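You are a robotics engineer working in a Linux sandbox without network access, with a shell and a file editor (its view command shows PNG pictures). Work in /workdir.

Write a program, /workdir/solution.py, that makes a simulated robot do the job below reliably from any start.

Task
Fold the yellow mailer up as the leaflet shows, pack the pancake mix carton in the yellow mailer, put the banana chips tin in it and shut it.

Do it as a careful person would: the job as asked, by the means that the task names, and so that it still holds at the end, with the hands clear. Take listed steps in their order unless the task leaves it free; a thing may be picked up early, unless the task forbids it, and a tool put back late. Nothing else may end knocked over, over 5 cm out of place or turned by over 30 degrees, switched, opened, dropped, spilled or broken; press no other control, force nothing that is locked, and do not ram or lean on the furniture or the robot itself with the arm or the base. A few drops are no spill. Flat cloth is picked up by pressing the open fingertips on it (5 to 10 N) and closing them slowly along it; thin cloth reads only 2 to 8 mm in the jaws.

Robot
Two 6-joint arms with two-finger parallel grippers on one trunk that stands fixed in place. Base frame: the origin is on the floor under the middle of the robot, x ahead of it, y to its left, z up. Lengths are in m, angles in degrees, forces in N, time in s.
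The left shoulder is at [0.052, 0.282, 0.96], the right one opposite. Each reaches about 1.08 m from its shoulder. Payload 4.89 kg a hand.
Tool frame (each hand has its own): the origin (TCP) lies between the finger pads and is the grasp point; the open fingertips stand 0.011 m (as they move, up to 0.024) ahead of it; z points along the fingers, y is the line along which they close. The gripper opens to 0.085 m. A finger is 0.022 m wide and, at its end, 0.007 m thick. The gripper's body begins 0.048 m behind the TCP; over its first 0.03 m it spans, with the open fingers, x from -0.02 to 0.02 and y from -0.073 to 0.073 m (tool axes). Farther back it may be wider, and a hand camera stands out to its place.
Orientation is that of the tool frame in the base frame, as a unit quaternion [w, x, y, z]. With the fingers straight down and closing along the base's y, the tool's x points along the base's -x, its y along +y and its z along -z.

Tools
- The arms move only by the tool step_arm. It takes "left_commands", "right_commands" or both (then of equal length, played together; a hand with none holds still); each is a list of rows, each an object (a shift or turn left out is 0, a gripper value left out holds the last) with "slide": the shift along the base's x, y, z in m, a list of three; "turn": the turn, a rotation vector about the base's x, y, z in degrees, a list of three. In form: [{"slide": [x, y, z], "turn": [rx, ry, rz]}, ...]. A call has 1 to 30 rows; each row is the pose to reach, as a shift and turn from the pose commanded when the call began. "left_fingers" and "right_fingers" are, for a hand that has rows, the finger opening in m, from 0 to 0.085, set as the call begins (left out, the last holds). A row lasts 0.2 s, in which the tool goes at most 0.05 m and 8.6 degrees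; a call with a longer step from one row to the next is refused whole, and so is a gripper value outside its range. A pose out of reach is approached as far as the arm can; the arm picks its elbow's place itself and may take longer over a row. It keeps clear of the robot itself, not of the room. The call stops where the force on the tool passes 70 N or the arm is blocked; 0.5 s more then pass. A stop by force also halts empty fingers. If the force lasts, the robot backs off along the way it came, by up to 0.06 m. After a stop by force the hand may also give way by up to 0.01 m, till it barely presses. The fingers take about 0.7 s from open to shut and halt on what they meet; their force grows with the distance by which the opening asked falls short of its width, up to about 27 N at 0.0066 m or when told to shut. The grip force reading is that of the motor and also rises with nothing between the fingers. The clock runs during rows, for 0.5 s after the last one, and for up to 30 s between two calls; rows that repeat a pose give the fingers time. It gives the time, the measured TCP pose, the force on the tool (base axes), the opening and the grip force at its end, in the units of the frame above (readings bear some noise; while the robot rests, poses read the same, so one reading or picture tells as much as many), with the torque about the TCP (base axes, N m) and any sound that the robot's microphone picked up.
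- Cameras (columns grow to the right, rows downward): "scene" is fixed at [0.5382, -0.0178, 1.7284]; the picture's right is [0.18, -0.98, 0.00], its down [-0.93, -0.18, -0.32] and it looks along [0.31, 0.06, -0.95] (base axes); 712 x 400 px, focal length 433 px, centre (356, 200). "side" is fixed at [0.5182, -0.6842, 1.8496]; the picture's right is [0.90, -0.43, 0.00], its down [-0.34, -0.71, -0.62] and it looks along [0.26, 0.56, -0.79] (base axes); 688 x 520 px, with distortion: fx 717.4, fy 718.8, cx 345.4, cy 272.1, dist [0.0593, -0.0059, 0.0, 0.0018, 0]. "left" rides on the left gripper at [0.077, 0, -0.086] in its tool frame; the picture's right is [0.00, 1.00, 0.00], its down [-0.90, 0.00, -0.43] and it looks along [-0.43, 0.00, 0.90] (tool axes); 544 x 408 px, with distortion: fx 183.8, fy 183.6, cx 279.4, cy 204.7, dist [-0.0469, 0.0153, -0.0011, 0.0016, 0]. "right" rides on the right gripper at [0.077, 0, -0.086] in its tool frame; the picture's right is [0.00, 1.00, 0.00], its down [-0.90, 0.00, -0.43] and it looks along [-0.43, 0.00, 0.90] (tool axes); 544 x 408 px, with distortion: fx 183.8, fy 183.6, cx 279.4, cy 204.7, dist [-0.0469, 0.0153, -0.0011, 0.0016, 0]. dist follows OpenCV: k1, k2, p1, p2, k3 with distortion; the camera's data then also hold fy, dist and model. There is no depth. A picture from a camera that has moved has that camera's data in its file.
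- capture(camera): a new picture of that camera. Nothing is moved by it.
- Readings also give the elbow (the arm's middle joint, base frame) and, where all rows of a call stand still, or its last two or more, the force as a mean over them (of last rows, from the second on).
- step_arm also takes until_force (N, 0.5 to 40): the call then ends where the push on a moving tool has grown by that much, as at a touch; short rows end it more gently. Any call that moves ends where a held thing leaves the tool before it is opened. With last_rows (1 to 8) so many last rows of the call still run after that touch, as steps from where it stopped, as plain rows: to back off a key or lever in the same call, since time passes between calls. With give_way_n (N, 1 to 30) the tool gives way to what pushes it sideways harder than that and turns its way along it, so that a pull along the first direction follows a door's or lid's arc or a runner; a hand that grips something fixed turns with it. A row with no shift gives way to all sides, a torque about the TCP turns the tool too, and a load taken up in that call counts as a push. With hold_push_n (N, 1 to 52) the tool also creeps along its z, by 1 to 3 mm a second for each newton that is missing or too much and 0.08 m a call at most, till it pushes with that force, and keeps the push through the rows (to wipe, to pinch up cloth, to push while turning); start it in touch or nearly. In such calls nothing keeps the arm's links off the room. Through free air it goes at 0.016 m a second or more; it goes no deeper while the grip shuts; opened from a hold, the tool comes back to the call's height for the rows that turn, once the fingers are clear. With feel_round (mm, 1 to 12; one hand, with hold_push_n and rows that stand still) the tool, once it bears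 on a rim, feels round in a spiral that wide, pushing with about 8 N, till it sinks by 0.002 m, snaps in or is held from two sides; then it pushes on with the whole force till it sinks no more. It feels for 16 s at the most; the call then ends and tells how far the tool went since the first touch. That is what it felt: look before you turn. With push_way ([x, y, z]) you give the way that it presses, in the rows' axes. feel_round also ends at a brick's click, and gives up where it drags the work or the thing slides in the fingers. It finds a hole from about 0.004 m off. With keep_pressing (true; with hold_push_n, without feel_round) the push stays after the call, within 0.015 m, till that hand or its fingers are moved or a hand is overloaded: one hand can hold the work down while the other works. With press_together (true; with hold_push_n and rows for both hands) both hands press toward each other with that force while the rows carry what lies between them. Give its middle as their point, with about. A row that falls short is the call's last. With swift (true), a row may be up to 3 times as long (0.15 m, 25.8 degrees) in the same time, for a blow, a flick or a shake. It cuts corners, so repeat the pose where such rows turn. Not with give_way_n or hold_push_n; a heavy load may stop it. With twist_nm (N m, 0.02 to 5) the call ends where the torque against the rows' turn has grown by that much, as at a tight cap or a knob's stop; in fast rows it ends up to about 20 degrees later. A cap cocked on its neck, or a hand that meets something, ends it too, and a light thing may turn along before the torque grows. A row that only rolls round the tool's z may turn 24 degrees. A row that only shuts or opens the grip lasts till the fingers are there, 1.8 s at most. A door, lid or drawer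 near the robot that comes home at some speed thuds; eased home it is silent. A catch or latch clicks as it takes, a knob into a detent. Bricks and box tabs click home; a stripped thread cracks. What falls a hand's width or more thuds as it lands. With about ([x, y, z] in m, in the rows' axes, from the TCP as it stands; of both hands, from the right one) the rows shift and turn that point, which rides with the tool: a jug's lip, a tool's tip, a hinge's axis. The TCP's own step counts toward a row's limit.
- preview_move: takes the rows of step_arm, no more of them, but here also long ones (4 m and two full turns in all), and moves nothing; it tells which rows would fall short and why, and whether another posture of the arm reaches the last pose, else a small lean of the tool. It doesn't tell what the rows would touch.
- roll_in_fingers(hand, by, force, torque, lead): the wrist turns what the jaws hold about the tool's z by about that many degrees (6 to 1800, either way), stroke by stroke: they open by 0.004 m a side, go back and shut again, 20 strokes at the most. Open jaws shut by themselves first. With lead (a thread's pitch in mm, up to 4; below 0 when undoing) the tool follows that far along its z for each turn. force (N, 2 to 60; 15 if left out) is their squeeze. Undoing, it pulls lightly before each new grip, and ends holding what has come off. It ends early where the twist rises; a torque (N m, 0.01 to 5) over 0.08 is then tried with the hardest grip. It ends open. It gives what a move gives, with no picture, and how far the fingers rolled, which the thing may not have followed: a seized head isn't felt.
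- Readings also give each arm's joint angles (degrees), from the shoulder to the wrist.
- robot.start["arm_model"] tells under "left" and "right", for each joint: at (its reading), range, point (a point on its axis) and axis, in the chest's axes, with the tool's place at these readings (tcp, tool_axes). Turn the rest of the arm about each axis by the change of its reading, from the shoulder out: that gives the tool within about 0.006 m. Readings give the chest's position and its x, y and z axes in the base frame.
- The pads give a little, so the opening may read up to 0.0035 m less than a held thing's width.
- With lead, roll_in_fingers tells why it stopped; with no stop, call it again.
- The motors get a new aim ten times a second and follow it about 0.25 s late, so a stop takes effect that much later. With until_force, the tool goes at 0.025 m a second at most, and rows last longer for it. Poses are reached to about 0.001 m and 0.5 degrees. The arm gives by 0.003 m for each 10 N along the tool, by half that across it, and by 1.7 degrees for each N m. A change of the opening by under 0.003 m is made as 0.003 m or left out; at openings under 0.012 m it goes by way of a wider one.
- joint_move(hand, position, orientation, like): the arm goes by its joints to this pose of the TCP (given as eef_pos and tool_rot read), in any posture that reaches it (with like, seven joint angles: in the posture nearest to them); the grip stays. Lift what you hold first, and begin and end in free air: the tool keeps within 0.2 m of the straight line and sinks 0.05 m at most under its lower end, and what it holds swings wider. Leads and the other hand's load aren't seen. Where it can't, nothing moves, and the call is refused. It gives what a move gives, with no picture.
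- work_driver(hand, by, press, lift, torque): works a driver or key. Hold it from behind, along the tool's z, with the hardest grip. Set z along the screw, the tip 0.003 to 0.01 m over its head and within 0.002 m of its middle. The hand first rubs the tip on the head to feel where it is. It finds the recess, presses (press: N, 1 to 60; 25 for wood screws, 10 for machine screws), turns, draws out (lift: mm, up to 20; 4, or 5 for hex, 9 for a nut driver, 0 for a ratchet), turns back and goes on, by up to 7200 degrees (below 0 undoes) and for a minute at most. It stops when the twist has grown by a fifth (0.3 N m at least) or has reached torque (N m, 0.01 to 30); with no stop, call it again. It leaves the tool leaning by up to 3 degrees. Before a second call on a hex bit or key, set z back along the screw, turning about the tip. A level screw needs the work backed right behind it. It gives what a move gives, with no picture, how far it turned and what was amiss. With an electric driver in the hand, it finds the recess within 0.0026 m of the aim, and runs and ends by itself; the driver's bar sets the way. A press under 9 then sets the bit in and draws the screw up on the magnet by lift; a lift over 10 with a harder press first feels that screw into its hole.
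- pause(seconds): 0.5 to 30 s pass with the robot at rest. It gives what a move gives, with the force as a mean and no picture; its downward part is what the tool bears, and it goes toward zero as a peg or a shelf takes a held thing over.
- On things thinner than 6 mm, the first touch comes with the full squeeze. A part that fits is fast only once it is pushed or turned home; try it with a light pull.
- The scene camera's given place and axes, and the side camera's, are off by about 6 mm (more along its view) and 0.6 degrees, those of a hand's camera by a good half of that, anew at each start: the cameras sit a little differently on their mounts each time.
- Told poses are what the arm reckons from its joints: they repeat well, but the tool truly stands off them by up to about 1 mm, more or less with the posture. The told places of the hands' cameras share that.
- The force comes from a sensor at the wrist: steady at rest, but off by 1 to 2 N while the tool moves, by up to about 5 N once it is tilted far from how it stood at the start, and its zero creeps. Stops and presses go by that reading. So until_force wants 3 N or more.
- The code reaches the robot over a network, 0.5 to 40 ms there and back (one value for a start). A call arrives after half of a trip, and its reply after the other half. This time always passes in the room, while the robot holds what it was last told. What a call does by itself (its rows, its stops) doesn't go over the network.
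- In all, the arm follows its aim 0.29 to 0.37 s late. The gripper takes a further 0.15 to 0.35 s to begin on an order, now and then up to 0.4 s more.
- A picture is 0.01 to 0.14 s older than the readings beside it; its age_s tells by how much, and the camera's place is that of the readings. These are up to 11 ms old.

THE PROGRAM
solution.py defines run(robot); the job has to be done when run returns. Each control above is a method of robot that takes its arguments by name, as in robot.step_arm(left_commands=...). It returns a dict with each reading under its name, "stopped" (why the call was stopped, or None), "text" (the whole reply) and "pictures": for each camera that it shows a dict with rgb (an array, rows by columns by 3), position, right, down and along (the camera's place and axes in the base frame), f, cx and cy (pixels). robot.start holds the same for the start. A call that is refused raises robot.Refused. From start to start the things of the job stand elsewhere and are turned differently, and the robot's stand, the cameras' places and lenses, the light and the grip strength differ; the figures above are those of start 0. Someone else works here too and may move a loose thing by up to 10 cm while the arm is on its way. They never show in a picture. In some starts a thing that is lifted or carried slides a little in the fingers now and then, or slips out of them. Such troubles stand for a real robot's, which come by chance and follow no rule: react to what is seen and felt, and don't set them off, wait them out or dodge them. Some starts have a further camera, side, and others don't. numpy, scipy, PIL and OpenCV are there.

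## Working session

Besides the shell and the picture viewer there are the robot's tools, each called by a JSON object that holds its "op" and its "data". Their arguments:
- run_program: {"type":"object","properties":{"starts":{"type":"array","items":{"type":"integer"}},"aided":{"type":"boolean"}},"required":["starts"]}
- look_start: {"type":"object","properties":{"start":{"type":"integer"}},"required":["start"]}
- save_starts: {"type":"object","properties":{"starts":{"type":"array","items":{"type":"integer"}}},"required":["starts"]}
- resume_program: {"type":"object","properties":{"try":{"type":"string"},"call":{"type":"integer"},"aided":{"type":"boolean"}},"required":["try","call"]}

Start 0 reads:
time_s: 0.0
left_eef_pos: [0.6699, 0.2496, 1.0691]
left_tool_rot: [0.0, 0.0, 1.0, 0.0]
left_wrist_force: [0.0, 0.0, 0.0]
left_torque: [0.0, 0.0, 0.0]
left_gripper_width: 0.0853
left_grip_force: 0.1
left_joint angles: [3.4, 17.9, 0.0, 79.9, 97.8, 90.0, 3.4]
left_elbow: [0.1899, 0.4051, 1.3638]
right_eef_pos: [0.6069, -0.2426, 1.0314]
right_tool_rot: [0.0, 0.0, 1.0, 0.0]
right_wrist_force: [0.0, 0.0, 0.0]
right_torque: [0.0, 0.0, 0.0]
right_gripper_width: 0.0853
right_grip_force: 0.0
right_joint angles: [4.5, 11.0, 0.0, 94.3, 105.3, 90.0, 4.5]
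right_elbow: [0.1401, -0.4068, 1.3771]
chest position: [-0.0, 0.0, 0.9599]
chest axes: [[1.0, 0.0, 0.0], [0.0, 1.0, 0.0], [0.0, 0.0, 1.0]]
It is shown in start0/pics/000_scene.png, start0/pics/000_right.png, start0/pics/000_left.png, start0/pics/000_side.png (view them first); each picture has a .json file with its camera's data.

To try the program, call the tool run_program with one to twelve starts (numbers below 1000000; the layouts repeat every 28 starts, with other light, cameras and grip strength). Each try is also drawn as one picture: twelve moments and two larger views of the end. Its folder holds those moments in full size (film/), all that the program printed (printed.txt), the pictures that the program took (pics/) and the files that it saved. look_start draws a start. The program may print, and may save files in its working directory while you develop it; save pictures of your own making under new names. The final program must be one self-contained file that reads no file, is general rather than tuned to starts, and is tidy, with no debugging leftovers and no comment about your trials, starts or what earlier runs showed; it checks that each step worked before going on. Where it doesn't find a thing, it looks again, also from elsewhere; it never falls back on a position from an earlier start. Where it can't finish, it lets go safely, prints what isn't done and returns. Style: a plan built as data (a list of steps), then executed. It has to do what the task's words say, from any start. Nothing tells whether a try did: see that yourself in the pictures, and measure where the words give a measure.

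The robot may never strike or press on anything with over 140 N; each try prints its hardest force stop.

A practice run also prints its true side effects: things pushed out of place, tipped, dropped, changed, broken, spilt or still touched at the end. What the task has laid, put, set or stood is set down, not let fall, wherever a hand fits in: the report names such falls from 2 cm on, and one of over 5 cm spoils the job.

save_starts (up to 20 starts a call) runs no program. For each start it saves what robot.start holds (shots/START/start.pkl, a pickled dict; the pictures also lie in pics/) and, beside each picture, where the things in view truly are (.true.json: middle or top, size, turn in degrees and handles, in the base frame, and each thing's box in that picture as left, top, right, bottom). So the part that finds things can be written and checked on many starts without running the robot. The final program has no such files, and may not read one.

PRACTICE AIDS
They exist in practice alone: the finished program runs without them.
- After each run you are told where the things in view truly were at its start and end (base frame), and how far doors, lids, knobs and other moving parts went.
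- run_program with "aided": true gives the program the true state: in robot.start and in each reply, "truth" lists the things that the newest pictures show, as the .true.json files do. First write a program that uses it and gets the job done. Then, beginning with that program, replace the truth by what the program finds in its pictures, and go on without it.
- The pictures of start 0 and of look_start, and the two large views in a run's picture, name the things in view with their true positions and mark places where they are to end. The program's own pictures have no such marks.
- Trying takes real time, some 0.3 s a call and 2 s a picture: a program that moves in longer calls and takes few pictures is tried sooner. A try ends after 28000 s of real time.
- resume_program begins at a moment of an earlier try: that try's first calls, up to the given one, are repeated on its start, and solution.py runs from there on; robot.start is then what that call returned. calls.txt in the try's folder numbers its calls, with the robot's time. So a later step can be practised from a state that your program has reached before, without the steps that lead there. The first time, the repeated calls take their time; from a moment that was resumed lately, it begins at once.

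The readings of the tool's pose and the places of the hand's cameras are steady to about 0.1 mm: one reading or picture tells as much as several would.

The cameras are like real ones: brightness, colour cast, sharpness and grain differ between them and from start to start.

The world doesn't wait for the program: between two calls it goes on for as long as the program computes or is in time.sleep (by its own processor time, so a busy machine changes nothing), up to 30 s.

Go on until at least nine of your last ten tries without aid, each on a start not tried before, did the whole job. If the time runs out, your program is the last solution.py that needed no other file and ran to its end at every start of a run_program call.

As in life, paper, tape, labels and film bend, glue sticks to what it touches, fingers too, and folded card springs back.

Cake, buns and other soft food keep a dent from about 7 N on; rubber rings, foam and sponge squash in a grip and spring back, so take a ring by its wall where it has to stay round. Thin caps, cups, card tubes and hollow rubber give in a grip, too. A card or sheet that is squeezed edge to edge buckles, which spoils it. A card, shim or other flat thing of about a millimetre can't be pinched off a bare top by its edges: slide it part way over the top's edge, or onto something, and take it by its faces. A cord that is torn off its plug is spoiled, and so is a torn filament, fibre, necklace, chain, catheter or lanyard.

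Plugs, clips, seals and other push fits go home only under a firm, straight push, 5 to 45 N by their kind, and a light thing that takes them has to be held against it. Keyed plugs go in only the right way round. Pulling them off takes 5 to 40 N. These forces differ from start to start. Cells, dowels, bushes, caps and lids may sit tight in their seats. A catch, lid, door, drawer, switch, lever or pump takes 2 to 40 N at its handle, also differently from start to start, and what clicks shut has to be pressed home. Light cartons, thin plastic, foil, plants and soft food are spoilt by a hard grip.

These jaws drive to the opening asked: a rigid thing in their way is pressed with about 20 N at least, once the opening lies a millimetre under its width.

```bash
cd /workdir; ls -laR . | head -50; cat start0/pics/*.json; nproc; free -g; python3 -V
```

```text
.:
total 16
drwxr-xr-x  4 agent agent 4096 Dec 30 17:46 .
drwxr-xr-x 22 root  root  4096 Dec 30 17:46 ..
drwxr-xr-x  2 agent agent 4096 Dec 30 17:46 pics
drwxr-xr-x  3 agent agent 4096 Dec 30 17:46 start0

./pics:
total 8
drwxr-xr-x 2 agent agent 4096 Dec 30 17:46 .
drwxr-xr-x 4 agent agent 4096 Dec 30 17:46 ..

./start0:
total 12
drwxr-xr-x 3 agent agent 4096 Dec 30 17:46 .
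drwxr-xr-x 4 agent agent 4096 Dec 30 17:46 ..
drwxr-xr-x 2 agent agent 4096 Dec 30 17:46 pics

./start0/pics:
total 1572
drwxr-xr-x 2 agent agent   4096 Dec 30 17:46 .
drwxr-xr-x 3 agent agent   4096 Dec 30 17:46 ..
-rw-r--r-- 1 agent agent    272 Jan  1  1970 000_left.json
-rw-r--r-- 1 agent agent 361621 Jan  1  1970 000_left.png
-rw-r--r-- 1 agent agent    277 Jan  1  1970 000_right.json
-rw-r--r-- 1 agent agent 331127 Jan  1  1970 000_right.png
-rw-r--r-- 1 agent agent    199 Jan  1  1970 000_scene.json
-rw-r--r-- 1 agent agent 416486 Jan  1  1970 000_scene.png
-rw-r--r-- 1 agent agent    272 Jan  1  1970 000_side.json
-rw-r--r-- 1 agent agent 467601 Jan  1  1970 000_side.png
{"position": [0.5931, 0.2485, 1.1553], "right": [-0.0, 1.0, -0.001], "down": [0.9026, 0.0005, 0.4305], "along": [0.4305, -0.0009, -0.9026], "f": 183.8, "cx": 279.4, "cy": 204.7, "fy": 183.6, "dist": [-0.0469, 0.0153, -0.0011, 0.0016, 0], "model": "radial", "age_s": 0.019}{"position": [0.5306, -0.2432, 1.1175], "right": [-0.0001, 1.0, -0.0007], "down": [0.9027, 0.0004, 0.4303], "along": [0.4303, -0.0006, -0.9027], "f": 183.8, "cx": 279.4, "cy": 204.7, "fy": 183.6, "dist": [-0.0469, 0.0153, -0.0011, 0.0016, 0], "model": "radial", "age_s": 0.045}{"position": [0.5382, -0.0178, 1.7284], "right": [0.1847, -0.9828, 0.0], "down": [-0.9319, -0.1751, -0.3176], "along": [0.3121, 0.0587, -0.9482], "f": 432.7, "cx": 356.0, "cy": 200.0, "age_s": 0.094}{"position": [0.5182, -0.6842, 1.8496], "right": [0.9029, -0.4299, 0.0], "down": [-0.339, -0.7119, -0.6151], "along": [0.2644, 0.5553, -0.7885], "f": 717.4, "cx": 345.4, "cy": 272.1, "fy": 718.8, "dist": [0.0593, -0.0059, 0.0, 0.0018, 0], "model": "radial", "age_s": 0.11}2
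               total        used        free      shared  buff/cache   available
Mem:               3           0           3           0           0           3
Swap:              0           0           0
Python 3.13.15
```

View /workdir/start0/pics/000_scene.png

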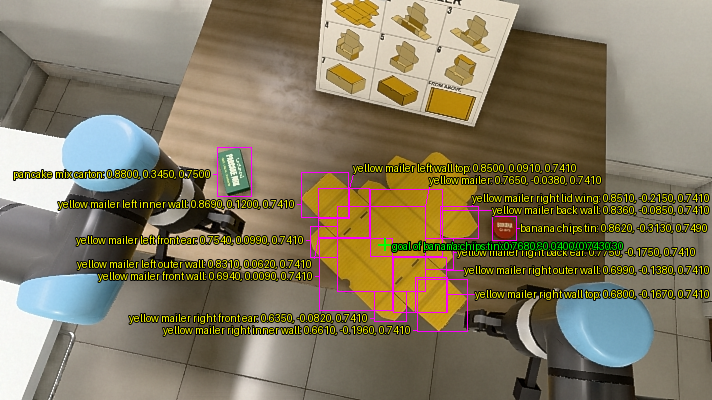

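View /workdir/start0/pics/000_side.png

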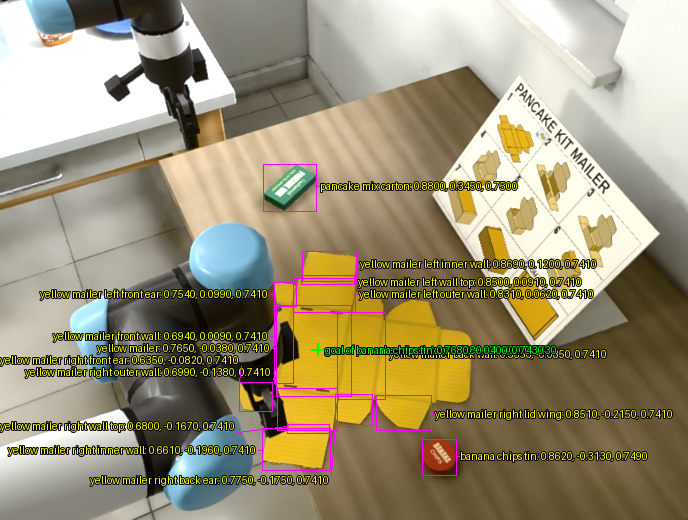

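View /workdir/start0/pics/000_left.png

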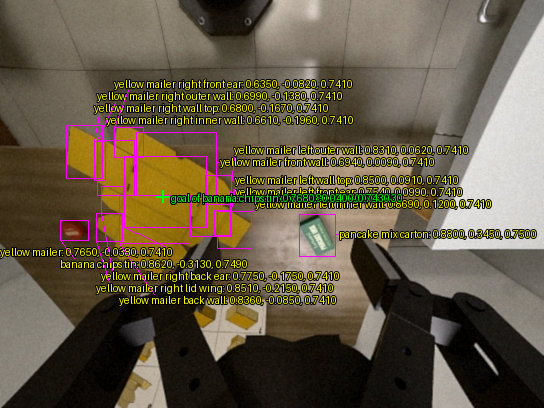

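View /workdir/start0/pics/000_right.png

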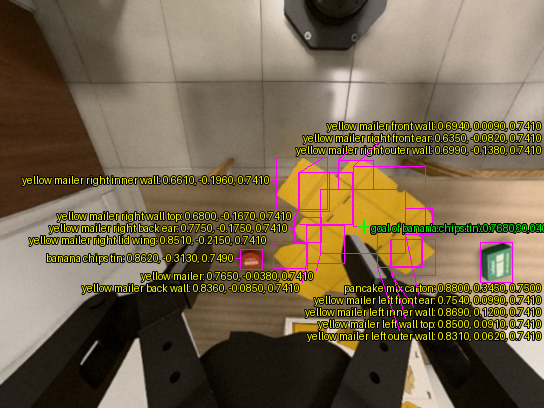

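{"op": "save_starts", "data": {"starts": [0,1,2,3,4,5,6,7,8,9,10,11,12,13,14,15,16,17,18,19]}}

```text
shots/0: start.pkl, pics/000_scene.true.json, pics/000_right.true.json, pics/000_left.true.json, pics/000_side.true.json
shots/1: start.pkl, pics/000_scene.true.json, pics/000_right.true.json, pics/000_left.true.json, pics/000_side.true.json
shots/2: start.pkl, pics/000_scene.true.json, pics/000_right.true.json, pics/000_left.true.json, pics/000_side.true.json
shots/3: start.pkl, pics/000_scene.true.json, pics/000_right.true.json, pics/000_left.true.json, pics/000_side.true.json
shots/4: start.pkl, pics/000_scene.true.json, pics/000_right.true.json, pics/000_left.true.json, pics/000_side.true.json
shots/5: start.pkl, pics/000_scene.true.json, pics/000_right.true.json, pics/000_left.true.json, pics/000_side.true.json
shots/6: start.pkl, pics/000_scene.true.json, pics/000_right.true.json, pics/000_left.true.json, pics/000_side.true.json
shots/7: start.pkl, pics/000_scene.true.json, pics/000_right.true.json, pics/000_left.true.json, pics/000_side.true.json
shots/8: start.pkl, pics/000_scene.true.json, pics/000_right.true.json, pics/000_left.true.json, pics/000_side.true.json
shots/9: start.pkl, pics/000_scene.true.json, pics/000_right.true.json, pics/000_left.true.json, pics/000_side.true.json
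shots/10: start.pkl, pics/000_scene.true.json, pics/000_right.true.json, pics/000_left.true.json, pics/000_side.true.json
shots/11: start.pkl, pics/000_scene.true.json, pics/000_right.true.json, pics/000_left.true.json, pics/000_side.true.json
shots/12: start.pkl, pics/000_scene.true.json, pics/000_right.true.json, pics/000_left.true.json, pics/000_side.true.json
shots/13: start.pkl, pics/000_scene.true.json, pics/000_right.true.json, pics/000_left.true.json, pics/000_side.true.json
shots/14: start.pkl, pics/000_scene.true.json, pics/000_right.true.json, pics/000_left.true.json, pics/000_side.true.json
shots/15: start.pkl, pics/000_scene.true.json, pics/000_right.true.json, pics/000_left.true.json, pics/000_side.true.json
shots/16: start.pkl, pics/000_scene.true.json, pics/000_right.true.json, pics/000_left.true.json, pics/000_side.true.json
shots/17: start.pkl, pics/000_scene.true.json, pics/000_right.true.json, pics/000_left.true.json, pics/000_side.true.json
shots/18: start.pkl, pics/000_scene.true.json, pics/000_right.true.json, pics/000_left.true.json, pics/000_side.true.json
shots/19: start.pkl, pics/000_scene.true.json, pics/000_right.true.json, pics/000_left.true.json, pics/000_side.true.json
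```

```bash
cd /workdir; ls; ls shots shots/0 shots/0/*; cat shots/0/pics/*scene*.true.json; pip list 2>/dev/null
```

```text
pics
shots
start0
shots/0/start.pkl

shots:
0
1
10
11
12
13
14
15
16
17
18
19
2
3
4
5
6
7
8
9

shots/0:
pics
start.pkl

shots/0/pics:
000_left.json
000_left.png
000_left.true.json
000_right.json
000_right.png
000_right.true.json
000_scene.json
000_scene.png
000_scene.true.json
000_side.json
000_side.png
000_side.true.json
{"time_s": 0.0, "things": [{"name": "yellow mailer", "centre": [0.765, -0.038, 0.741], "size": [0.176, 0.108, 0.003], "yaw": -123.0, "tilt": 0, "foot_top_z": [0.74, 0.743], "box": [337, 206, 425, 291]}, {"name": "pancake mix carton", "centre": [0.88, 0.345, 0.75], "size": [0.11, 0.055, 0.02], "yaw": -152.0, "tilt": 0, "foot_top_z": [0.74, 0.76], "box": [217, 147, 251, 196]}, {"name": "yellow mailer inside", "top": [0.768, -0.04, 0.743], "size": [0.132, 0.081], "yaw": -123.0}, {"name": "banana chips tin", "centre": [0.862, -0.313, 0.749], "size": [0.054, 0.054, 0.018], "yaw": -83.0, "tilt": 0, "foot_top_z": [0.74, 0.758], "box": [492, 216, 516, 240]}, {"name": "yellow mailer right inner wall", "centre": [0.661, -0.196, 0.741], "handles": [[0.648, -0.215, 0.741]], "moves": "turns", "axis": [-0.83, 0.55, 0.0], "pivot": [0.678, -0.17, 0.741], "now": 0.0, "shut_open": [90.0, 0.0], "box": [417, 279, 467, 331]}, {"name": "yellow mailer right wall top", "centre": [0.68, -0.167, 0.741], "moves": "turns", "axis": [-0.83, 0.55, 0.0], "pivot": [0.682, -0.164, 0.741], "now": 0.0, "shut_open": [90.0, 0.0], "box": [415, 277, 447, 312]}, {"name": "yellow mailer right outer wall", "centre": [0.699, -0.138, 0.741], "moves": "turns", "axis": [-0.83, 0.55, 0.0], "pivot": [0.716, -0.112, 0.741], "now": -0.0, "shut_open": [90.0, 0.0], "box": [393, 257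, 446, 312]}, {"name": "yellow mailer right front ear", "centre": [0.635, -0.082, 0.741], "handles": [[0.628, -0.1, 0.741]], "moves": "turns", "axis": [-0.83, 0.55, 0.0], "pivot": [0.646, -0.061, 0.741], "now": -0.0, "shut_open": [90.0, 0.0], "box": [374, 291, 406, 321]}, {"name": "yellow mailer right back ear", "centre": [0.775, -0.175, 0.741], "handles": [[0.762, -0.188, 0.741]], "moves": "turns", "axis": [-0.83, 0.55, 0.0], "pivot": [0.79, -0.156, 0.741], "now": 0.0, "shut_open": [90.0, 0.0], "box": [425, 238, 453, 269]}, {"name": "yellow mailer left front ear", "centre": [0.754, 0.099, 0.741], "handles": [[0.768, 0.112, 0.741]], "moves": "turns", "axis": [0.83, -0.55, 0.0], "pivot": [0.74, 0.08, 0.741], "now": -0.0, "shut_open": [90.0, 0.0], "box": [310, 226, 337, 257]}, {"name": "yellow mailer right lid wing", "centre": [0.851, -0.215, 0.741], "handles": [[0.848, -0.24, 0.741]], "moves": "turns", "axis": [-0.83, 0.55, 0.0], "pivot": [0.863, -0.195, 0.741], "now": 0.0, "shut_open": [90.0, 0.0], "box": [440, 206, 478, 238]}, {"name": "yellow mailer front wall", "centre": [0.694, 0.009, 0.741], "moves": "turns", "axis": [0.55, 0.83, 0.0], "pivot": [0.72, -0.008, 0.741], "now": 0.0, "shut_open": [90.0, 0.0], "box": [319, 238, 392, 310]}, {"name": "yellow mailer back wall", "centre": [0.836, -0.085, 0.741], "moves": "turns", "axis": [-0.55, -0.83, 0.0], "pivot": [0.81, -0.068, 0.741], "now": -0.0, "shut_open": [90.0, 0.0], "box": [370, 189, 442, 256]}, {"name": "yellow mailer left inner wall", "centre": [0.869, 0.12, 0.741], "handles": [[0.882, 0.139, 0.741]], "moves": "turns", "axis": [0.83, -0.55, 0.0], "pivot": [0.852, 0.094, 0.741], "now": 0.0, "shut_open": [90.0, 0.0], "box": [301, 172, 348, 217]}, {"name": "yellow mailer left wall top", "centre": [0.85, 0.091, 0.741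], "moves": "turns", "axis": [0.83, -0.55, 0.0], "pivot": [0.848, 0.088, 0.741], "now": 0.0, "shut_open": [90.0, 0.0], "box": [318, 188, 349, 218]}, {"name": "yellow mailer left outer wall", "centre": [0.831, 0.062, 0.741], "moves": "turns", "axis": [0.83, -0.55, 0.0], "pivot": [0.813, 0.036, 0.741], "now": -0.0, "shut_open": [90.0, 0.0], "box": [318, 188, 369, 237]}]}
```

{"op": "save_starts", "data": {"starts": [20,21,22,23,24,25,26,27,28,29,30,31,32,33,34,35,36,37,38,39]}}

```text
shots/20: start.pkl, pics/000_scene.true.json, pics/000_right.true.json, pics/000_left.true.json, pics/000_side.true.json
shots/21: start.pkl, pics/000_scene.true.json, pics/000_right.true.json, pics/000_left.true.json, pics/000_side.true.json
shots/22: start.pkl, pics/000_scene.true.json, pics/000_right.true.json, pics/000_left.true.json, pics/000_side.true.json
shots/23: start.pkl, pics/000_scene.true.json, pics/000_right.true.json, pics/000_left.true.json, pics/000_side.true.json
shots/24: start.pkl, pics/000_scene.true.json, pics/000_right.true.json, pics/000_left.true.json, pics/000_side.true.json
shots/25: start.pkl, pics/000_scene.true.json, pics/000_right.true.json, pics/000_left.true.json, pics/000_side.true.json
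shots/26: start.pkl, pics/000_scene.true.json, pics/000_right.true.json, pics/000_left.true.json, pics/000_side.true.json
shots/27: start.pkl, pics/000_scene.true.json, pics/000_right.true.json, pics/000_left.true.json, pics/000_side.true.json
shots/28: start.pkl, pics/000_scene.true.json, pics/000_right.true.json, pics/000_left.true.json, pics/000_side.true.json
shots/29: start.pkl, pics/000_scene.true.json, pics/000_right.true.json, pics/000_left.true.json, pics/000_side.true.json
shots/30: start.pkl, pics/000_scene.true.json, pics/000_right.true.json, pics/000_left.true.json, pics/000_side.true.json
shots/31: start.pkl, pics/000_scene.true.json, pics/000_right.true.json, pics/000_left.true.json, pics/000_side.true.json
shots/32: start.pkl, pics/000_scene.true.json, pics/000_right.true.json, pics/000_left.true.json, pics/000_side.true.json
shots/33: start.pkl, pics/000_scene.true.json, pics/000_right.true.json, pics/000_left.true.json, pics/000_side.true.json
shots/34: start.pkl, pics/000_scene.true.json, pics/000_right.true.json, pics/000_left.true.json, pics/000_side.true.json
shots/35: start.pkl, pics/000_scene.true.json, pics/000_right.true.json, pics/000_left.true.json, pics/000_side.true.json
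shots/36: start.pkl, pics/000_scene.true.json, pics/000_right.true.json, pics/000_left.true.json, pics/000_side.true.json
shots/37: start.pkl, pics/000_scene.true.json, pics/000_right.true.json, pics/000_left.true.json, pics/000_side.true.json
shots/38: start.pkl, pics/000_scene.true.json, pics/000_right.true.json, pics/000_left.true.json, pics/000_side.true.json
shots/39: start.pkl, pics/000_scene.true.json, pics/000_right.true.json, pics/000_left.true.json, pics/000_side.true.json
```

```bash
cd /workdir; cat > show.py <<'E'
import json,glob,pickle,sys
for s in range(40):
    d={}
    for f in glob.glob(f'shots/{s}/pics/*.true.json'):
        for t in json.load(open(f))['things']: d[t['name']]=t
    print(s, len(glob.glob(f'shots/{s}/pics/*.true.json')))
    for n,t in d.items():
        if 'moves' not in t: print('   ',n,t.get('centre',t.get('top')),t['size'],t['yaw'])
E
python3 show.py; python3 -c "
import pickle
d=pickle.load(open('shots/0/start.pkl','rb'))
for k,v in d.items():
    if k!='pictures': print(k,v)
print({k:(list(v)) for k,v in d['pictures'].items()})
"; python3 -c "import numpy,scipy,cv2,PIL; print(numpy.__version__,scipy.__version__,cv2.__version__)"; python3 -c "import mujoco"; python3 -c "import matplotlib"; which gcc g++ cc
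```

```text
0 4
    yellow mailer [0.765, -0.038, 0.741] [0.176, 0.108, 0.003] -123.0
    pancake mix carton [0.88, 0.345, 0.75] [0.11, 0.055, 0.02] -152.0
    yellow mailer inside [0.768, -0.04, 0.743] [0.132, 0.081] -123.0
    banana chips tin [0.862, -0.313, 0.749] [0.054, 0.054, 0.018] -83.0
1 4
    yellow mailer [0.694, -0.023, 0.741] [0.176, 0.108, 0.003] -95.0
    pancake mix carton [0.813, 0.389, 0.75] [0.11, 0.055, 0.02] 162.0
    yellow mailer inside [0.698, -0.024, 0.743] [0.132, 0.081] -95.0
    banana chips tin [0.814, -0.264, 0.749] [0.054, 0.054, 0.018] -77.0
2 4
    yellow mailer [0.708, 0.005, 0.741] [0.176, 0.108, 0.003] -101.0
    pancake mix carton [0.771, 0.337, 0.75] [0.11, 0.055, 0.02] 70.0
    yellow mailer inside [0.712, 0.004, 0.743] [0.132, 0.081] -101.0
    banana chips tin [0.81, -0.309, 0.749] [0.054, 0.054, 0.018] -71.0
3 4
    yellow mailer [0.769, -0.078, 0.741] [0.176, 0.108, 0.003] -91.0
    pancake mix carton [0.85, 0.322, 0.75] [0.11, 0.055, 0.02] 67.0
    yellow mailer inside [0.773, -0.078, 0.743] [0.132, 0.081] -91.0
    banana chips tin [0.883, -0.321, 0.749] [0.054, 0.054, 0.018] -85.0
4 4
    yellow mailer [0.705, -0.041, 0.741] [0.176, 0.108, 0.003] -76.0
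    pancake mix carton [0.808, 0.315, 0.75] [0.11, 0.055, 0.02] -70.0
    yellow mailer inside [0.708, -0.041, 0.743] [0.132, 0.081] -76.0
    banana chips tin [0.819, -0.322, 0.749] [0.054, 0.054, 0.018] -112.0
5 4
    yellow mailer [0.768, 0.118, 0.741] [0.176, 0.108, 0.003] -57.0
    pancake mix carton [0.772, 0.429, 0.75] [0.11, 0.055, 0.02] -24.0
    yellow mailer inside [0.772, 0.12, 0.743] [0.132, 0.081] -57.0
    banana chips tin [0.77, -0.131, 0.749] [0.054, 0.054, 0.018] -92.0
6 4
    yellow mailer [0.743, -0.029, 0.741] [0.176, 0.108, 0.003] -109.0
    pancake mix carton [0.83, 0.332, 0.75] [0.11, 0.055, 0.02] 107.0
    yellow mailer inside [0.747, -0.03, 0.743] [0.132, 0.081] -109.0
    banana chips tin [0.797, -0.268, 0.749] [0.054, 0.054, 0.018] -63.0
7 4
    yellow mailer [0.762, 0.056, 0.741] [0.176, 0.108, 0.003] -52.0
    pancake mix carton [0.785, 0.442, 0.75] [0.11, 0.055, 0.02] 7.0
    yellow mailer inside [0.765, 0.058, 0.743] [0.132, 0.081] -52.0
    banana chips tin [0.818, -0.208, 0.749] [0.054, 0.054, 0.018] -111.0
8 4
    yellow mailer [0.775, 0.111, 0.741] [0.176, 0.108, 0.003] -125.0
    pancake mix carton [0.833, 0.476, 0.75] [0.11, 0.055, 0.02] -30.0
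    yellow mailer inside [0.778, 0.109, 0.743] [0.132, 0.081] -125.0
    banana chips tin [0.819, -0.185, 0.749] [0.054, 0.054, 0.018] -93.0
9 4
    yellow mailer [0.772, -0.031, 0.741] [0.176, 0.108, 0.003] -53.0
    pancake mix carton [0.8, 0.383, 0.75] [0.11, 0.055, 0.02] -36.0
    yellow mailer inside [0.775, -0.029, 0.743] [0.132, 0.081] -53.0
    banana chips tin [0.774, -0.296, 0.749] [0.054, 0.054, 0.018] -88.0
10 4
    yellow mailer [0.791, 0.12, 0.741] [0.176, 0.108, 0.003] -69.0
    pancake mix carton [0.878, 0.431, 0.75] [0.11, 0.055, 0.02] 153.0
    yellow mailer inside [0.794, 0.122, 0.743] [0.132, 0.081] -69.0
    banana chips tin [0.821, -0.242, 0.749] [0.054, 0.054, 0.018] -97.0
11 4
    yellow mailer [0.783, -0.091, 0.741] [0.176, 0.108, 0.003] -103.0
    pancake mix carton [0.84, 0.314, 0.75] [0.11, 0.055, 0.02] -125.0
    yellow mailer inside [0.787, -0.092, 0.743] [0.132, 0.081] -103.0
    banana chips tin [0.849, -0.325, 0.749] [0.054, 0.054, 0.018] -98.0
12 4
    yellow mailer [0.714, -0.095, 0.741] [0.176, 0.108, 0.003] -101.0
    pancake mix carton [0.812, 0.296, 0.75] [0.11, 0.055, 0.02] 62.0
    yellow mailer inside [0.718, -0.096, 0.743] [0.132, 0.081] -101.0
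    banana chips tin [0.806, -0.305, 0.749] [0.054, 0.054, 0.018] -83.0
13 4
    yellow mailer [0.791, 0.102, 0.741] [0.176, 0.108, 0.003] -70.0
    pancake mix carton [0.783, 0.38, 0.75] [0.11, 0.055, 0.02] 89.0
    yellow mailer inside [0.795, 0.103, 0.743] [0.132, 0.081] -70.0
    banana chips tin [0.828, -0.26, 0.749] [0.054, 0.054, 0.018] -116.0
14 4
    yellow mailer [0.776, 0.013, 0.741] [0.176, 0.108, 0.003] -116.0
    pancake mix carton [0.826, 0.336, 0.75] [0.11, 0.055, 0.02] 167.0
    yellow mailer inside [0.78, 0.011, 0.743] [0.132, 0.081] -116.0
    banana chips tin [0.806, -0.268, 0.749] [0.054, 0.054, 0.018] -89.0
15 4
    yellow mailer [0.772, 0.078, 0.741] [0.176, 0.108, 0.003] -88.0
    pancake mix carton [0.828, 0.435, 0.75] [0.11, 0.055, 0.02] 172.0
    yellow mailer inside [0.776, 0.078, 0.743] [0.132, 0.081] -88.0
    banana chips tin [0.853, -0.259, 0.749] [0.054, 0.054, 0.018] -116.0
16 4
    yellow mailer [0.752, 0.116, 0.741] [0.176, 0.108, 0.003] -71.0
    pancake mix carton [0.853, 0.455, 0.75] [0.11, 0.055, 0.02] 173.0
    yellow mailer inside [0.755, 0.117, 0.743] [0.132, 0.081] -71.0
    banana chips tin [0.847, -0.143, 0.749] [0.054, 0.054, 0.018] -85.0
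17 4
    yellow mailer [0.769, 0.008, 0.741] [0.176, 0.108, 0.003] -112.0
    pancake mix carton [0.885, 0.394, 0.75] [0.11, 0.055, 0.02] -6.0
    yellow mailer inside [0.772, 0.006, 0.743] [0.132, 0.081] -112.0
    banana chips tin [0.888, -0.346, 0.749] [0.054, 0.054, 0.018] -112.0
18 4
    yellow mailer [0.728, 0.077, 0.741] [0.176, 0.108, 0.003] -123.0
    pancake mix carton [0.812, 0.444, 0.75] [0.11, 0.055, 0.02] 135.0
    yellow mailer inside [0.731, 0.075, 0.743] [0.132, 0.081] -123.0
    banana chips tin [0.792, -0.204, 0.749] [0.054, 0.054, 0.018] -103.0
19 4
    yellow mailer [0.755, 0.082, 0.741] [0.176, 0.108, 0.003] -73.0
    pancake mix carton [0.809, 0.356, 0.75] [0.11, 0.055, 0.02] -29.0
    yellow mailer inside [0.758, 0.084, 0.743] [0.132, 0.081] -73.0
    banana chips tin [0.789, -0.276, 0.749] [0.054, 0.054, 0.018] -113.0
20 4
    yellow mailer [0.753, -0.071, 0.741] [0.176, 0.108, 0.003] -88.0
    pancake mix carton [0.81, 0.355, 0.75] [0.11, 0.055, 0.02] 113.0
    yellow mailer inside [0.757, -0.071, 0.743] [0.132, 0.081] -88.0
    banana chips tin [0.873, -0.283, 0.749] [0.054, 0.054, 0.018] -109.0
21 4
    yellow mailer [0.769, 0.044, 0.741] [0.176, 0.108, 0.003] -100.0
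    pancake mix carton [0.814, 0.344, 0.75] [0.11, 0.055, 0.02] -87.0
    yellow mailer inside [0.773, 0.043, 0.743] [0.132, 0.081] -100.0
    banana chips tin [0.783, -0.281, 0.749] [0.054, 0.054, 0.018] -62.0
22 4
    yellow mailer [0.788, 0.041, 0.741] [0.176, 0.108, 0.003] -128.0
    pancake mix carton [0.865, 0.375, 0.75] [0.11, 0.055, 0.02] 52.0
    yellow mailer inside [0.791, 0.038, 0.743] [0.132, 0.081] -128.0
    banana chips tin [0.874, -0.233, 0.749] [0.054, 0.054, 0.018] -78.0
23 4
    yellow mailer [0.748, 0.026, 0.741] [0.176, 0.108, 0.003] -97.0
    pancake mix carton [0.797, 0.432, 0.75] [0.11, 0.055, 0.02] -96.0
    yellow mailer inside [0.752, 0.025, 0.743] [0.132, 0.081] -97.0
    banana chips tin [0.832, -0.208, 0.749] [0.054, 0.054, 0.018] -81.0
24 4
    yellow mailer [0.786, -0.066, 0.741] [0.176, 0.108, 0.003] -109.0
    pancake mix carton [0.854, 0.33, 0.75] [0.11, 0.055, 0.02] -63.0
    yellow mailer inside [0.79, -0.068, 0.743] [0.132, 0.081] -109.0
    banana chips tin [0.828, -0.28, 0.749] [0.054, 0.054, 0.018] -94.0
25 4
    yellow mailer [0.783, 0.053, 0.741] [0.176, 0.108, 0.003] -153.0
    pancake mix carton [0.839, 0.358, 0.75] [0.11, 0.055, 0.02] 23.0
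    yellow mailer inside [0.784, 0.049, 0.743] [0.132, 0.081] -153.0
    banana chips tin [0.793, -0.275, 0.749] [0.054, 0.054, 0.018] -66.0
26 4
    yellow mailer [0.756, -0.012, 0.741] [0.176, 0.108, 0.003] -109.0
    pancake mix carton [0.813, 0.29, 0.75] [0.11, 0.055, 0.02] 134.0
    yellow mailer inside [0.76, -0.014, 0.743] [0.132, 0.081] -109.0
    banana chips tin [0.786, -0.297, 0.749] [0.054, 0.054, 0.018] -115.0
27 4
    yellow mailer [0.705, 0.034, 0.741] [0.176, 0.108, 0.003] -106.0
    pancake mix carton [0.828, 0.385, 0.75] [0.11, 0.055, 0.02] -129.0
    yellow mailer inside [0.709, 0.032, 0.743] [0.132, 0.081] -106.0
    banana chips tin [0.797, -0.277, 0.749] [0.054, 0.054, 0.018] -116.0
28 4
    yellow mailer [0.765, -0.038, 0.741] [0.176, 0.108, 0.003] -123.0
    pancake mix carton [0.88, 0.345, 0.75] [0.11, 0.055, 0.02] -152.0
    yellow mailer inside [0.768, -0.04, 0.743] [0.132, 0.081] -123.0
    banana chips tin [0.862, -0.313, 0.749] [0.054, 0.054, 0.018] -83.0
29 4
    yellow mailer [0.694, -0.023, 0.741] [0.176, 0.108, 0.003] -95.0
    pancake mix carton [0.813, 0.389, 0.75] [0.11, 0.055, 0.02] 162.0
    yellow mailer inside [0.698, -0.024, 0.743] [0.132, 0.081] -95.0
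    banana chips tin [0.814, -0.264, 0.749] [0.054, 0.054, 0.018] -77.0
30 4
    yellow mailer [0.708, 0.005, 0.741] [0.176, 0.108, 0.003] -101.0
    pancake mix carton [0.771, 0.337, 0.75] [0.11, 0.055, 0.02] 70.0
    yellow mailer inside [0.712, 0.004, 0.743] [0.132, 0.081] -101.0
    banana chips tin [0.81, -0.309, 0.749] [0.054, 0.054, 0.018] -71.0
31 4
    yellow mailer [0.769, -0.078, 0.741] [0.176, 0.108, 0.003] -91.0
    pancake mix carton [0.85, 0.322, 0.75] [0.11, 0.055, 0.02] 67.0
    yellow mailer inside [0.773, -0.078, 0.743] [0.132, 0.081] -91.0
    banana chips tin [0.883, -0.321, 0.749] [0.054, 0.054, 0.018] -85.0
32 4
    yellow mailer [0.705, -0.041, 0.741] [0.176, 0.108, 0.003] -76.0
    pancake mix carton [0.808, 0.315, 0.75] [0.11, 0.055, 0.02] -70.0
    yellow mailer inside [0.708, -0.041, 0.743] [0.132, 0.081] -76.0
    banana chips tin [0.819, -0.322, 0.749] [0.054, 0.054, 0.018] -112.0
33 4
    yellow mailer [0.768, 0.118, 0.741] [0.176, 0.108, 0.003] -57.0
    pancake mix carton [0.772, 0.429, 0.75] [0.11, 0.055, 0.02] -24.0
    yellow mailer inside [0.772, 0.12, 0.743] [0.132, 0.081] -57.0
    banana chips tin [0.77, -0.131, 0.749] [0.054, 0.054, 0.018] -92.0
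34 4
    yellow mailer [0.743, -0.029, 0.741] [0.176, 0.108, 0.003] -109.0
    pancake mix carton [0.83, 0.332, 0.75] [0.11, 0.055, 0.02] 107.0
    yellow mailer inside [0.747, -0.03, 0.743] [0.132, 0.081] -109.0
    banana chips tin [0.797, -0.268, 0.749] [0.054, 0.054, 0.018] -63.0
35 4
    yellow mailer [0.762, 0.056, 0.741] [0.176, 0.108, 0.003] -52.0
    pancake mix carton [0.785, 0.442, 0.75] [0.11, 0.055, 0.02] 7.0
    yellow mailer inside [0.765, 0.058, 0.743] [0.132, 0.081] -52.0
    banana chips tin [0.818, -0.208, 0.749] [0.054, 0.054, 0.018] -111.0
36 4
    yellow mailer [0.775, 0.111, 0.741] [0.176, 0.108, 0.003] -125.0
    pancake mix carton [0.833, 0.476, 0.75] [0.11, 0.055, 0.02] -30.0
    yellow mailer inside [0.778, 0.109, 0.743] [0.132, 0.081] -125.0
    banana chips tin [0.819, -0.185, 0.749] [0.054, 0.054, 0.018] -93.0
37 4
    yellow mailer [0.772, -0.031, 0.741] [0.176, 0.108, 0.003] -53.0
    pancake mix carton [0.8, 0.383, 0.75] [0.11, 0.055, 0.02] -36.0
    yellow mailer inside [0.775, -0.029, 0.743] [0.132, 0.081] -53.0
    banana chips tin [0.774, -0.296, 0.749] [0.054, 0.054, 0.018] -88.0
38 4
    yellow mailer [0.791, 0.12, 0.741] [0.176, 0.108, 0.003] -69.0
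    pancake mix carton [0.878, 0.431, 0.75] [0.11, 0.055, 0.02] 153.0
    yellow mailer inside [0.794, 0.122, 0.743] [0.132, 0.081] -69.0
    banana chips tin [0.821, -0.242, 0.749] [0.054, 0.054, 0.018] -97.0
39 4
    yellow mailer [0.783, -0.091, 0.741] [0.176, 0.108, 0.003] -103.0
    pancake mix carton [0.84, 0.314, 0.75] [0.11, 0.055, 0.02] -125.0
    yellow mailer inside [0.787, -0.092, 0.743] [0.132, 0.081] -103.0
    banana chips tin [0.849, -0.325, 0.749] [0.054, 0.054, 0.018] -98.0
stopped None
text time_s: 0.0
left_eef_pos: [0.6699, 0.2496, 1.0691]
left_tool_rot: [0.0, 0.0, 1.0, 0.0]
left_wrist_force: [0.0, 0.0, 0.0]
left_torque: [0.0, 0.0, 0.0]
left_gripper_width: 0.0853
left_grip_force: 0.1
left_joint angles: [3.4, 17.9, 0.0, 79.9, 97.8, 90.0, 3.4]
left_elbow: [0.1899, 0.4051, 1.3638]
right_eef_pos: [0.6069, -0.2426, 1.0314]
right_tool_rot: [0.0, 0.0, 1.0, 0.0]
right_wrist_force: [0.0, 0.0, 0.0]
right_torque: [0.0, 0.0, 0.0]
right_gripper_width: 0.0853
right_grip_force: 0.0
right_joint angles: [4.5, 11.0, 0.0, 94.3, 105.3, 90.0, 4.5]
right_elbow: [0.1401, -0.4068, 1.3771]
chest position: [-0.0, 0.0, 0.9599]
chest axes: [[1.0, 0.0, 0.0], [0.0, 1.0, 0.0], [0.0, 0.0, 1.0]]
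time_s 0.0
left_eef_pos [0.6699, 0.2496, 1.0691]
left_tool_rot [0.0, 0.0, 1.0, 0.0]
left_wrist_force [0.0, 0.0, 0.0]
left_torque [0.0, 0.0, 0.0]
left_gripper_width 0.0853
left_grip_force 0.1
left_joint angles [3.4, 17.9, 0.0, 79.9, 97.8, 90.0, 3.4]
left_elbow [0.1899, 0.4051, 1.3638]
right_eef_pos [0.6069, -0.2426, 1.0314]
right_tool_rot [0.0, 0.0, 1.0, 0.0]
right_wrist_force [0.0, 0.0, 0.0]
right_torque [0.0, 0.0, 0.0]
right_gripper_width 0.0853
right_grip_force 0.0
right_joint angles [4.5, 11.0, 0.0, 94.3, 105.3, 90.0, 4.5]
right_elbow [0.1401, -0.4068, 1.3771]
chest position [-0.0, 0.0, 0.9599]
chest axes [[1.0, 0.0, 0.0], [0.0, 1.0, 0.0], [0.0, 0.0, 1.0]]
arm_model {'left': {'at': [3.39, 17.89, 0.0, 79.91, 97.8, 89.99, 3.38], 'range': [[-170.0, 170.0], [-95.0, 112.0], [0.0, 0.0], [2.0, 164.0], [-66.0, 273.0], [-170.0, 170.0], [-175.0, 175.0]], 'point': [[0.06, 0.42, 0.0], [0.0518, 0.2822, 0.0], [0.0518, 0.2822, 0.0], [0.1899, 0.4053, 0.4045], [0.5776, 0.3823, 0.3513], [0.5701, 0.2555, 0.3513], [0.6699, 0.2496, 0.2513]], 'axis': [[0.0, 0.0, -1.0], [0.0592, 0.9982, 0.0], [0.0, 0.0, 0.0], [0.0592, 0.9982, 0.0], [-0.0592, -0.9982, 0.0], [0.9982, -0.0592, 0.0], [0.0, 0.0002, 1.0]], 'slides': [False, False, False, False, False, False, False], 'tcp': [0.6699, 0.2496, 0.1092], 'tool_axes': [[-1.0, 0.0002, 0.0], [0.0002, 1.0, -0.0002], [0.0, -0.0002, -1.0]]}, 'right': {'at': [4.49, 11.02, 0.0, 94.33, 105.33, 89.99, 4.5], 'range': [[-170.0, 170.0], [-95.0, 112.0], [0.0, 0.0], [2.0, 164.0], [-66.0, 273.0], [-170.0, 170.0], [-175.0, 175.0]], 'point': [[0.06, -0.42, 0.0], [0.0492, -0.2824, 0.0], [0.0492, -0.2824, 0.0], [0.1404, -0.4067, 0.4172], [0.5173, -0.3771, 0.3134], [0.5073, -0.2504, 0.3134], [0.607, -0.2426, 0.2134]], 'axis': [[0.0, 0.0, 1.0], [-0.0783, 0.9969, 0.0], [0.0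, 0.0, 0.0], [-0.0783, 0.9969, 0.0], [0.0783, -0.9969, 0.0], [-0.9969, -0.0783, 0.0003], [-0.0003, 0.0001, -1.0]], 'slides': [False, False, False, False, False, False, False], 'tcp': [0.6069, -0.2426, 0.0713], 'tool_axes': [[-1.0, 0.0002, 0.0003], [0.0002, 1.0, 0.0001], [-0.0003, 0.0001, -1.0]]}}
{'scene': ['position', 'right', 'down', 'along', 'f', 'cx', 'cy', 'age_s', 'rgb'], 'right': ['position', 'right', 'down', 'along', 'f', 'cx', 'cy', 'fy', 'dist', 'model', 'age_s', 'rgb'], 'left': ['position', 'right', 'down', 'along', 'f', 'cx', 'cy', 'fy', 'dist', 'model', 'age_s', 'rgb'], 'side': ['position', 'right', 'down', 'along', 'f', 'cx', 'cy', 'fy', 'dist', 'model', 'age_s', 'rgb']}
2.3.5 1.16.1 4.12.0Traceback (most recent call last):
  File "<string>", line 1, in <module>
    import matplotlib
ModuleNotFoundError: No module named 'matplotlib'
which: no gcc in (/usr/local/sbin:/usr/local/bin:/usr/sbin:/usr/bin:/sbin:/bin)
which: no g++ in (/usr/local/sbin:/usr/local/bin:/usr/sbin:/usr/bin:/sbin:/bin)
which: no cc in (/usr/local/sbin:/usr/local/bin:/usr/sbin:/usr/bin:/sbin:/bin)
```

```bash
cd /workdir; python3 -c "import mujoco; print(mujoco.__version__)"; python3 -c "
import importlib.metadata as m
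print(sorted((d.metadata['Name'],d.version) for d in m.distributions()))"
cat > mont.py <<'E'
import sys,cv2,numpy as np
def mont(files,cols,out,scale=1.0,labels=None):
    ims=[cv2.imread(f) if isinstance(f,str) else f for f in files]
    ims=[cv2.resize(i,None,fx=scale,fy=scale,interpolation=cv2.INTER_AREA if scale<1 else cv2.INTER_CUBIC) for i in ims]
    h=max(i.shape[0] for i in ims); w=max(i.shape[1] for i in ims)
    rows=-(-len(ims)//cols)
    M=np.zeros((rows*h,cols*w,3),np.uint8)
    for k,i in enumerate(ims):
        r,c=divmod(k,cols); M[r*h:r*h+i.shape[0],c*w:c*w+i.shape[1]]=i
        if labels: cv2.putText(M,str(labels[k]),(c*w+4,r*h+16),0,0.5,(0,0,255),2)
    cv2.imwrite(out,M)
E
python3 -c "
from mont import *
mont([f'shots/{s}/pics/000_scene.png' for s in range(12)],3,'m.png',0.8,list(range(12)))
i=cv2.imread('shots/0/pics/000_scene.png'); cv2.imwrite('l.png',cv2.resize(i[0:135,305:530],None,fx=5,fy=5,interpolation=cv2.INTER_CUBIC))
i=cv2.imread('shots/0/pics/000_side.png'); cv2.imwrite('l2.png',cv2.resize(i[60:500,230:680],None,fx=2.5,fy=2.5,interpolation=cv2.INTER_CUBIC))
"
```

```text
3.10.0
[('PyOpenGL', '3.1.10'), ('absl-py', '2.2.2'), ('etils', '1.12.0'), ('fsspec', '2024.12.0'), ('glfw', '2.10.0'), ('importlib_resources', '6.4.4'), ('mujoco', '3.10.0'), ('numpy', '2.3.5'), ('opencv-python-headless', '4.12.0.88'), ('pillow', '12.3.0'), ('scipy', '1.16.1'), ('typing_extensions', '4.15.0'), ('zipp', '3.21.0')]
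```

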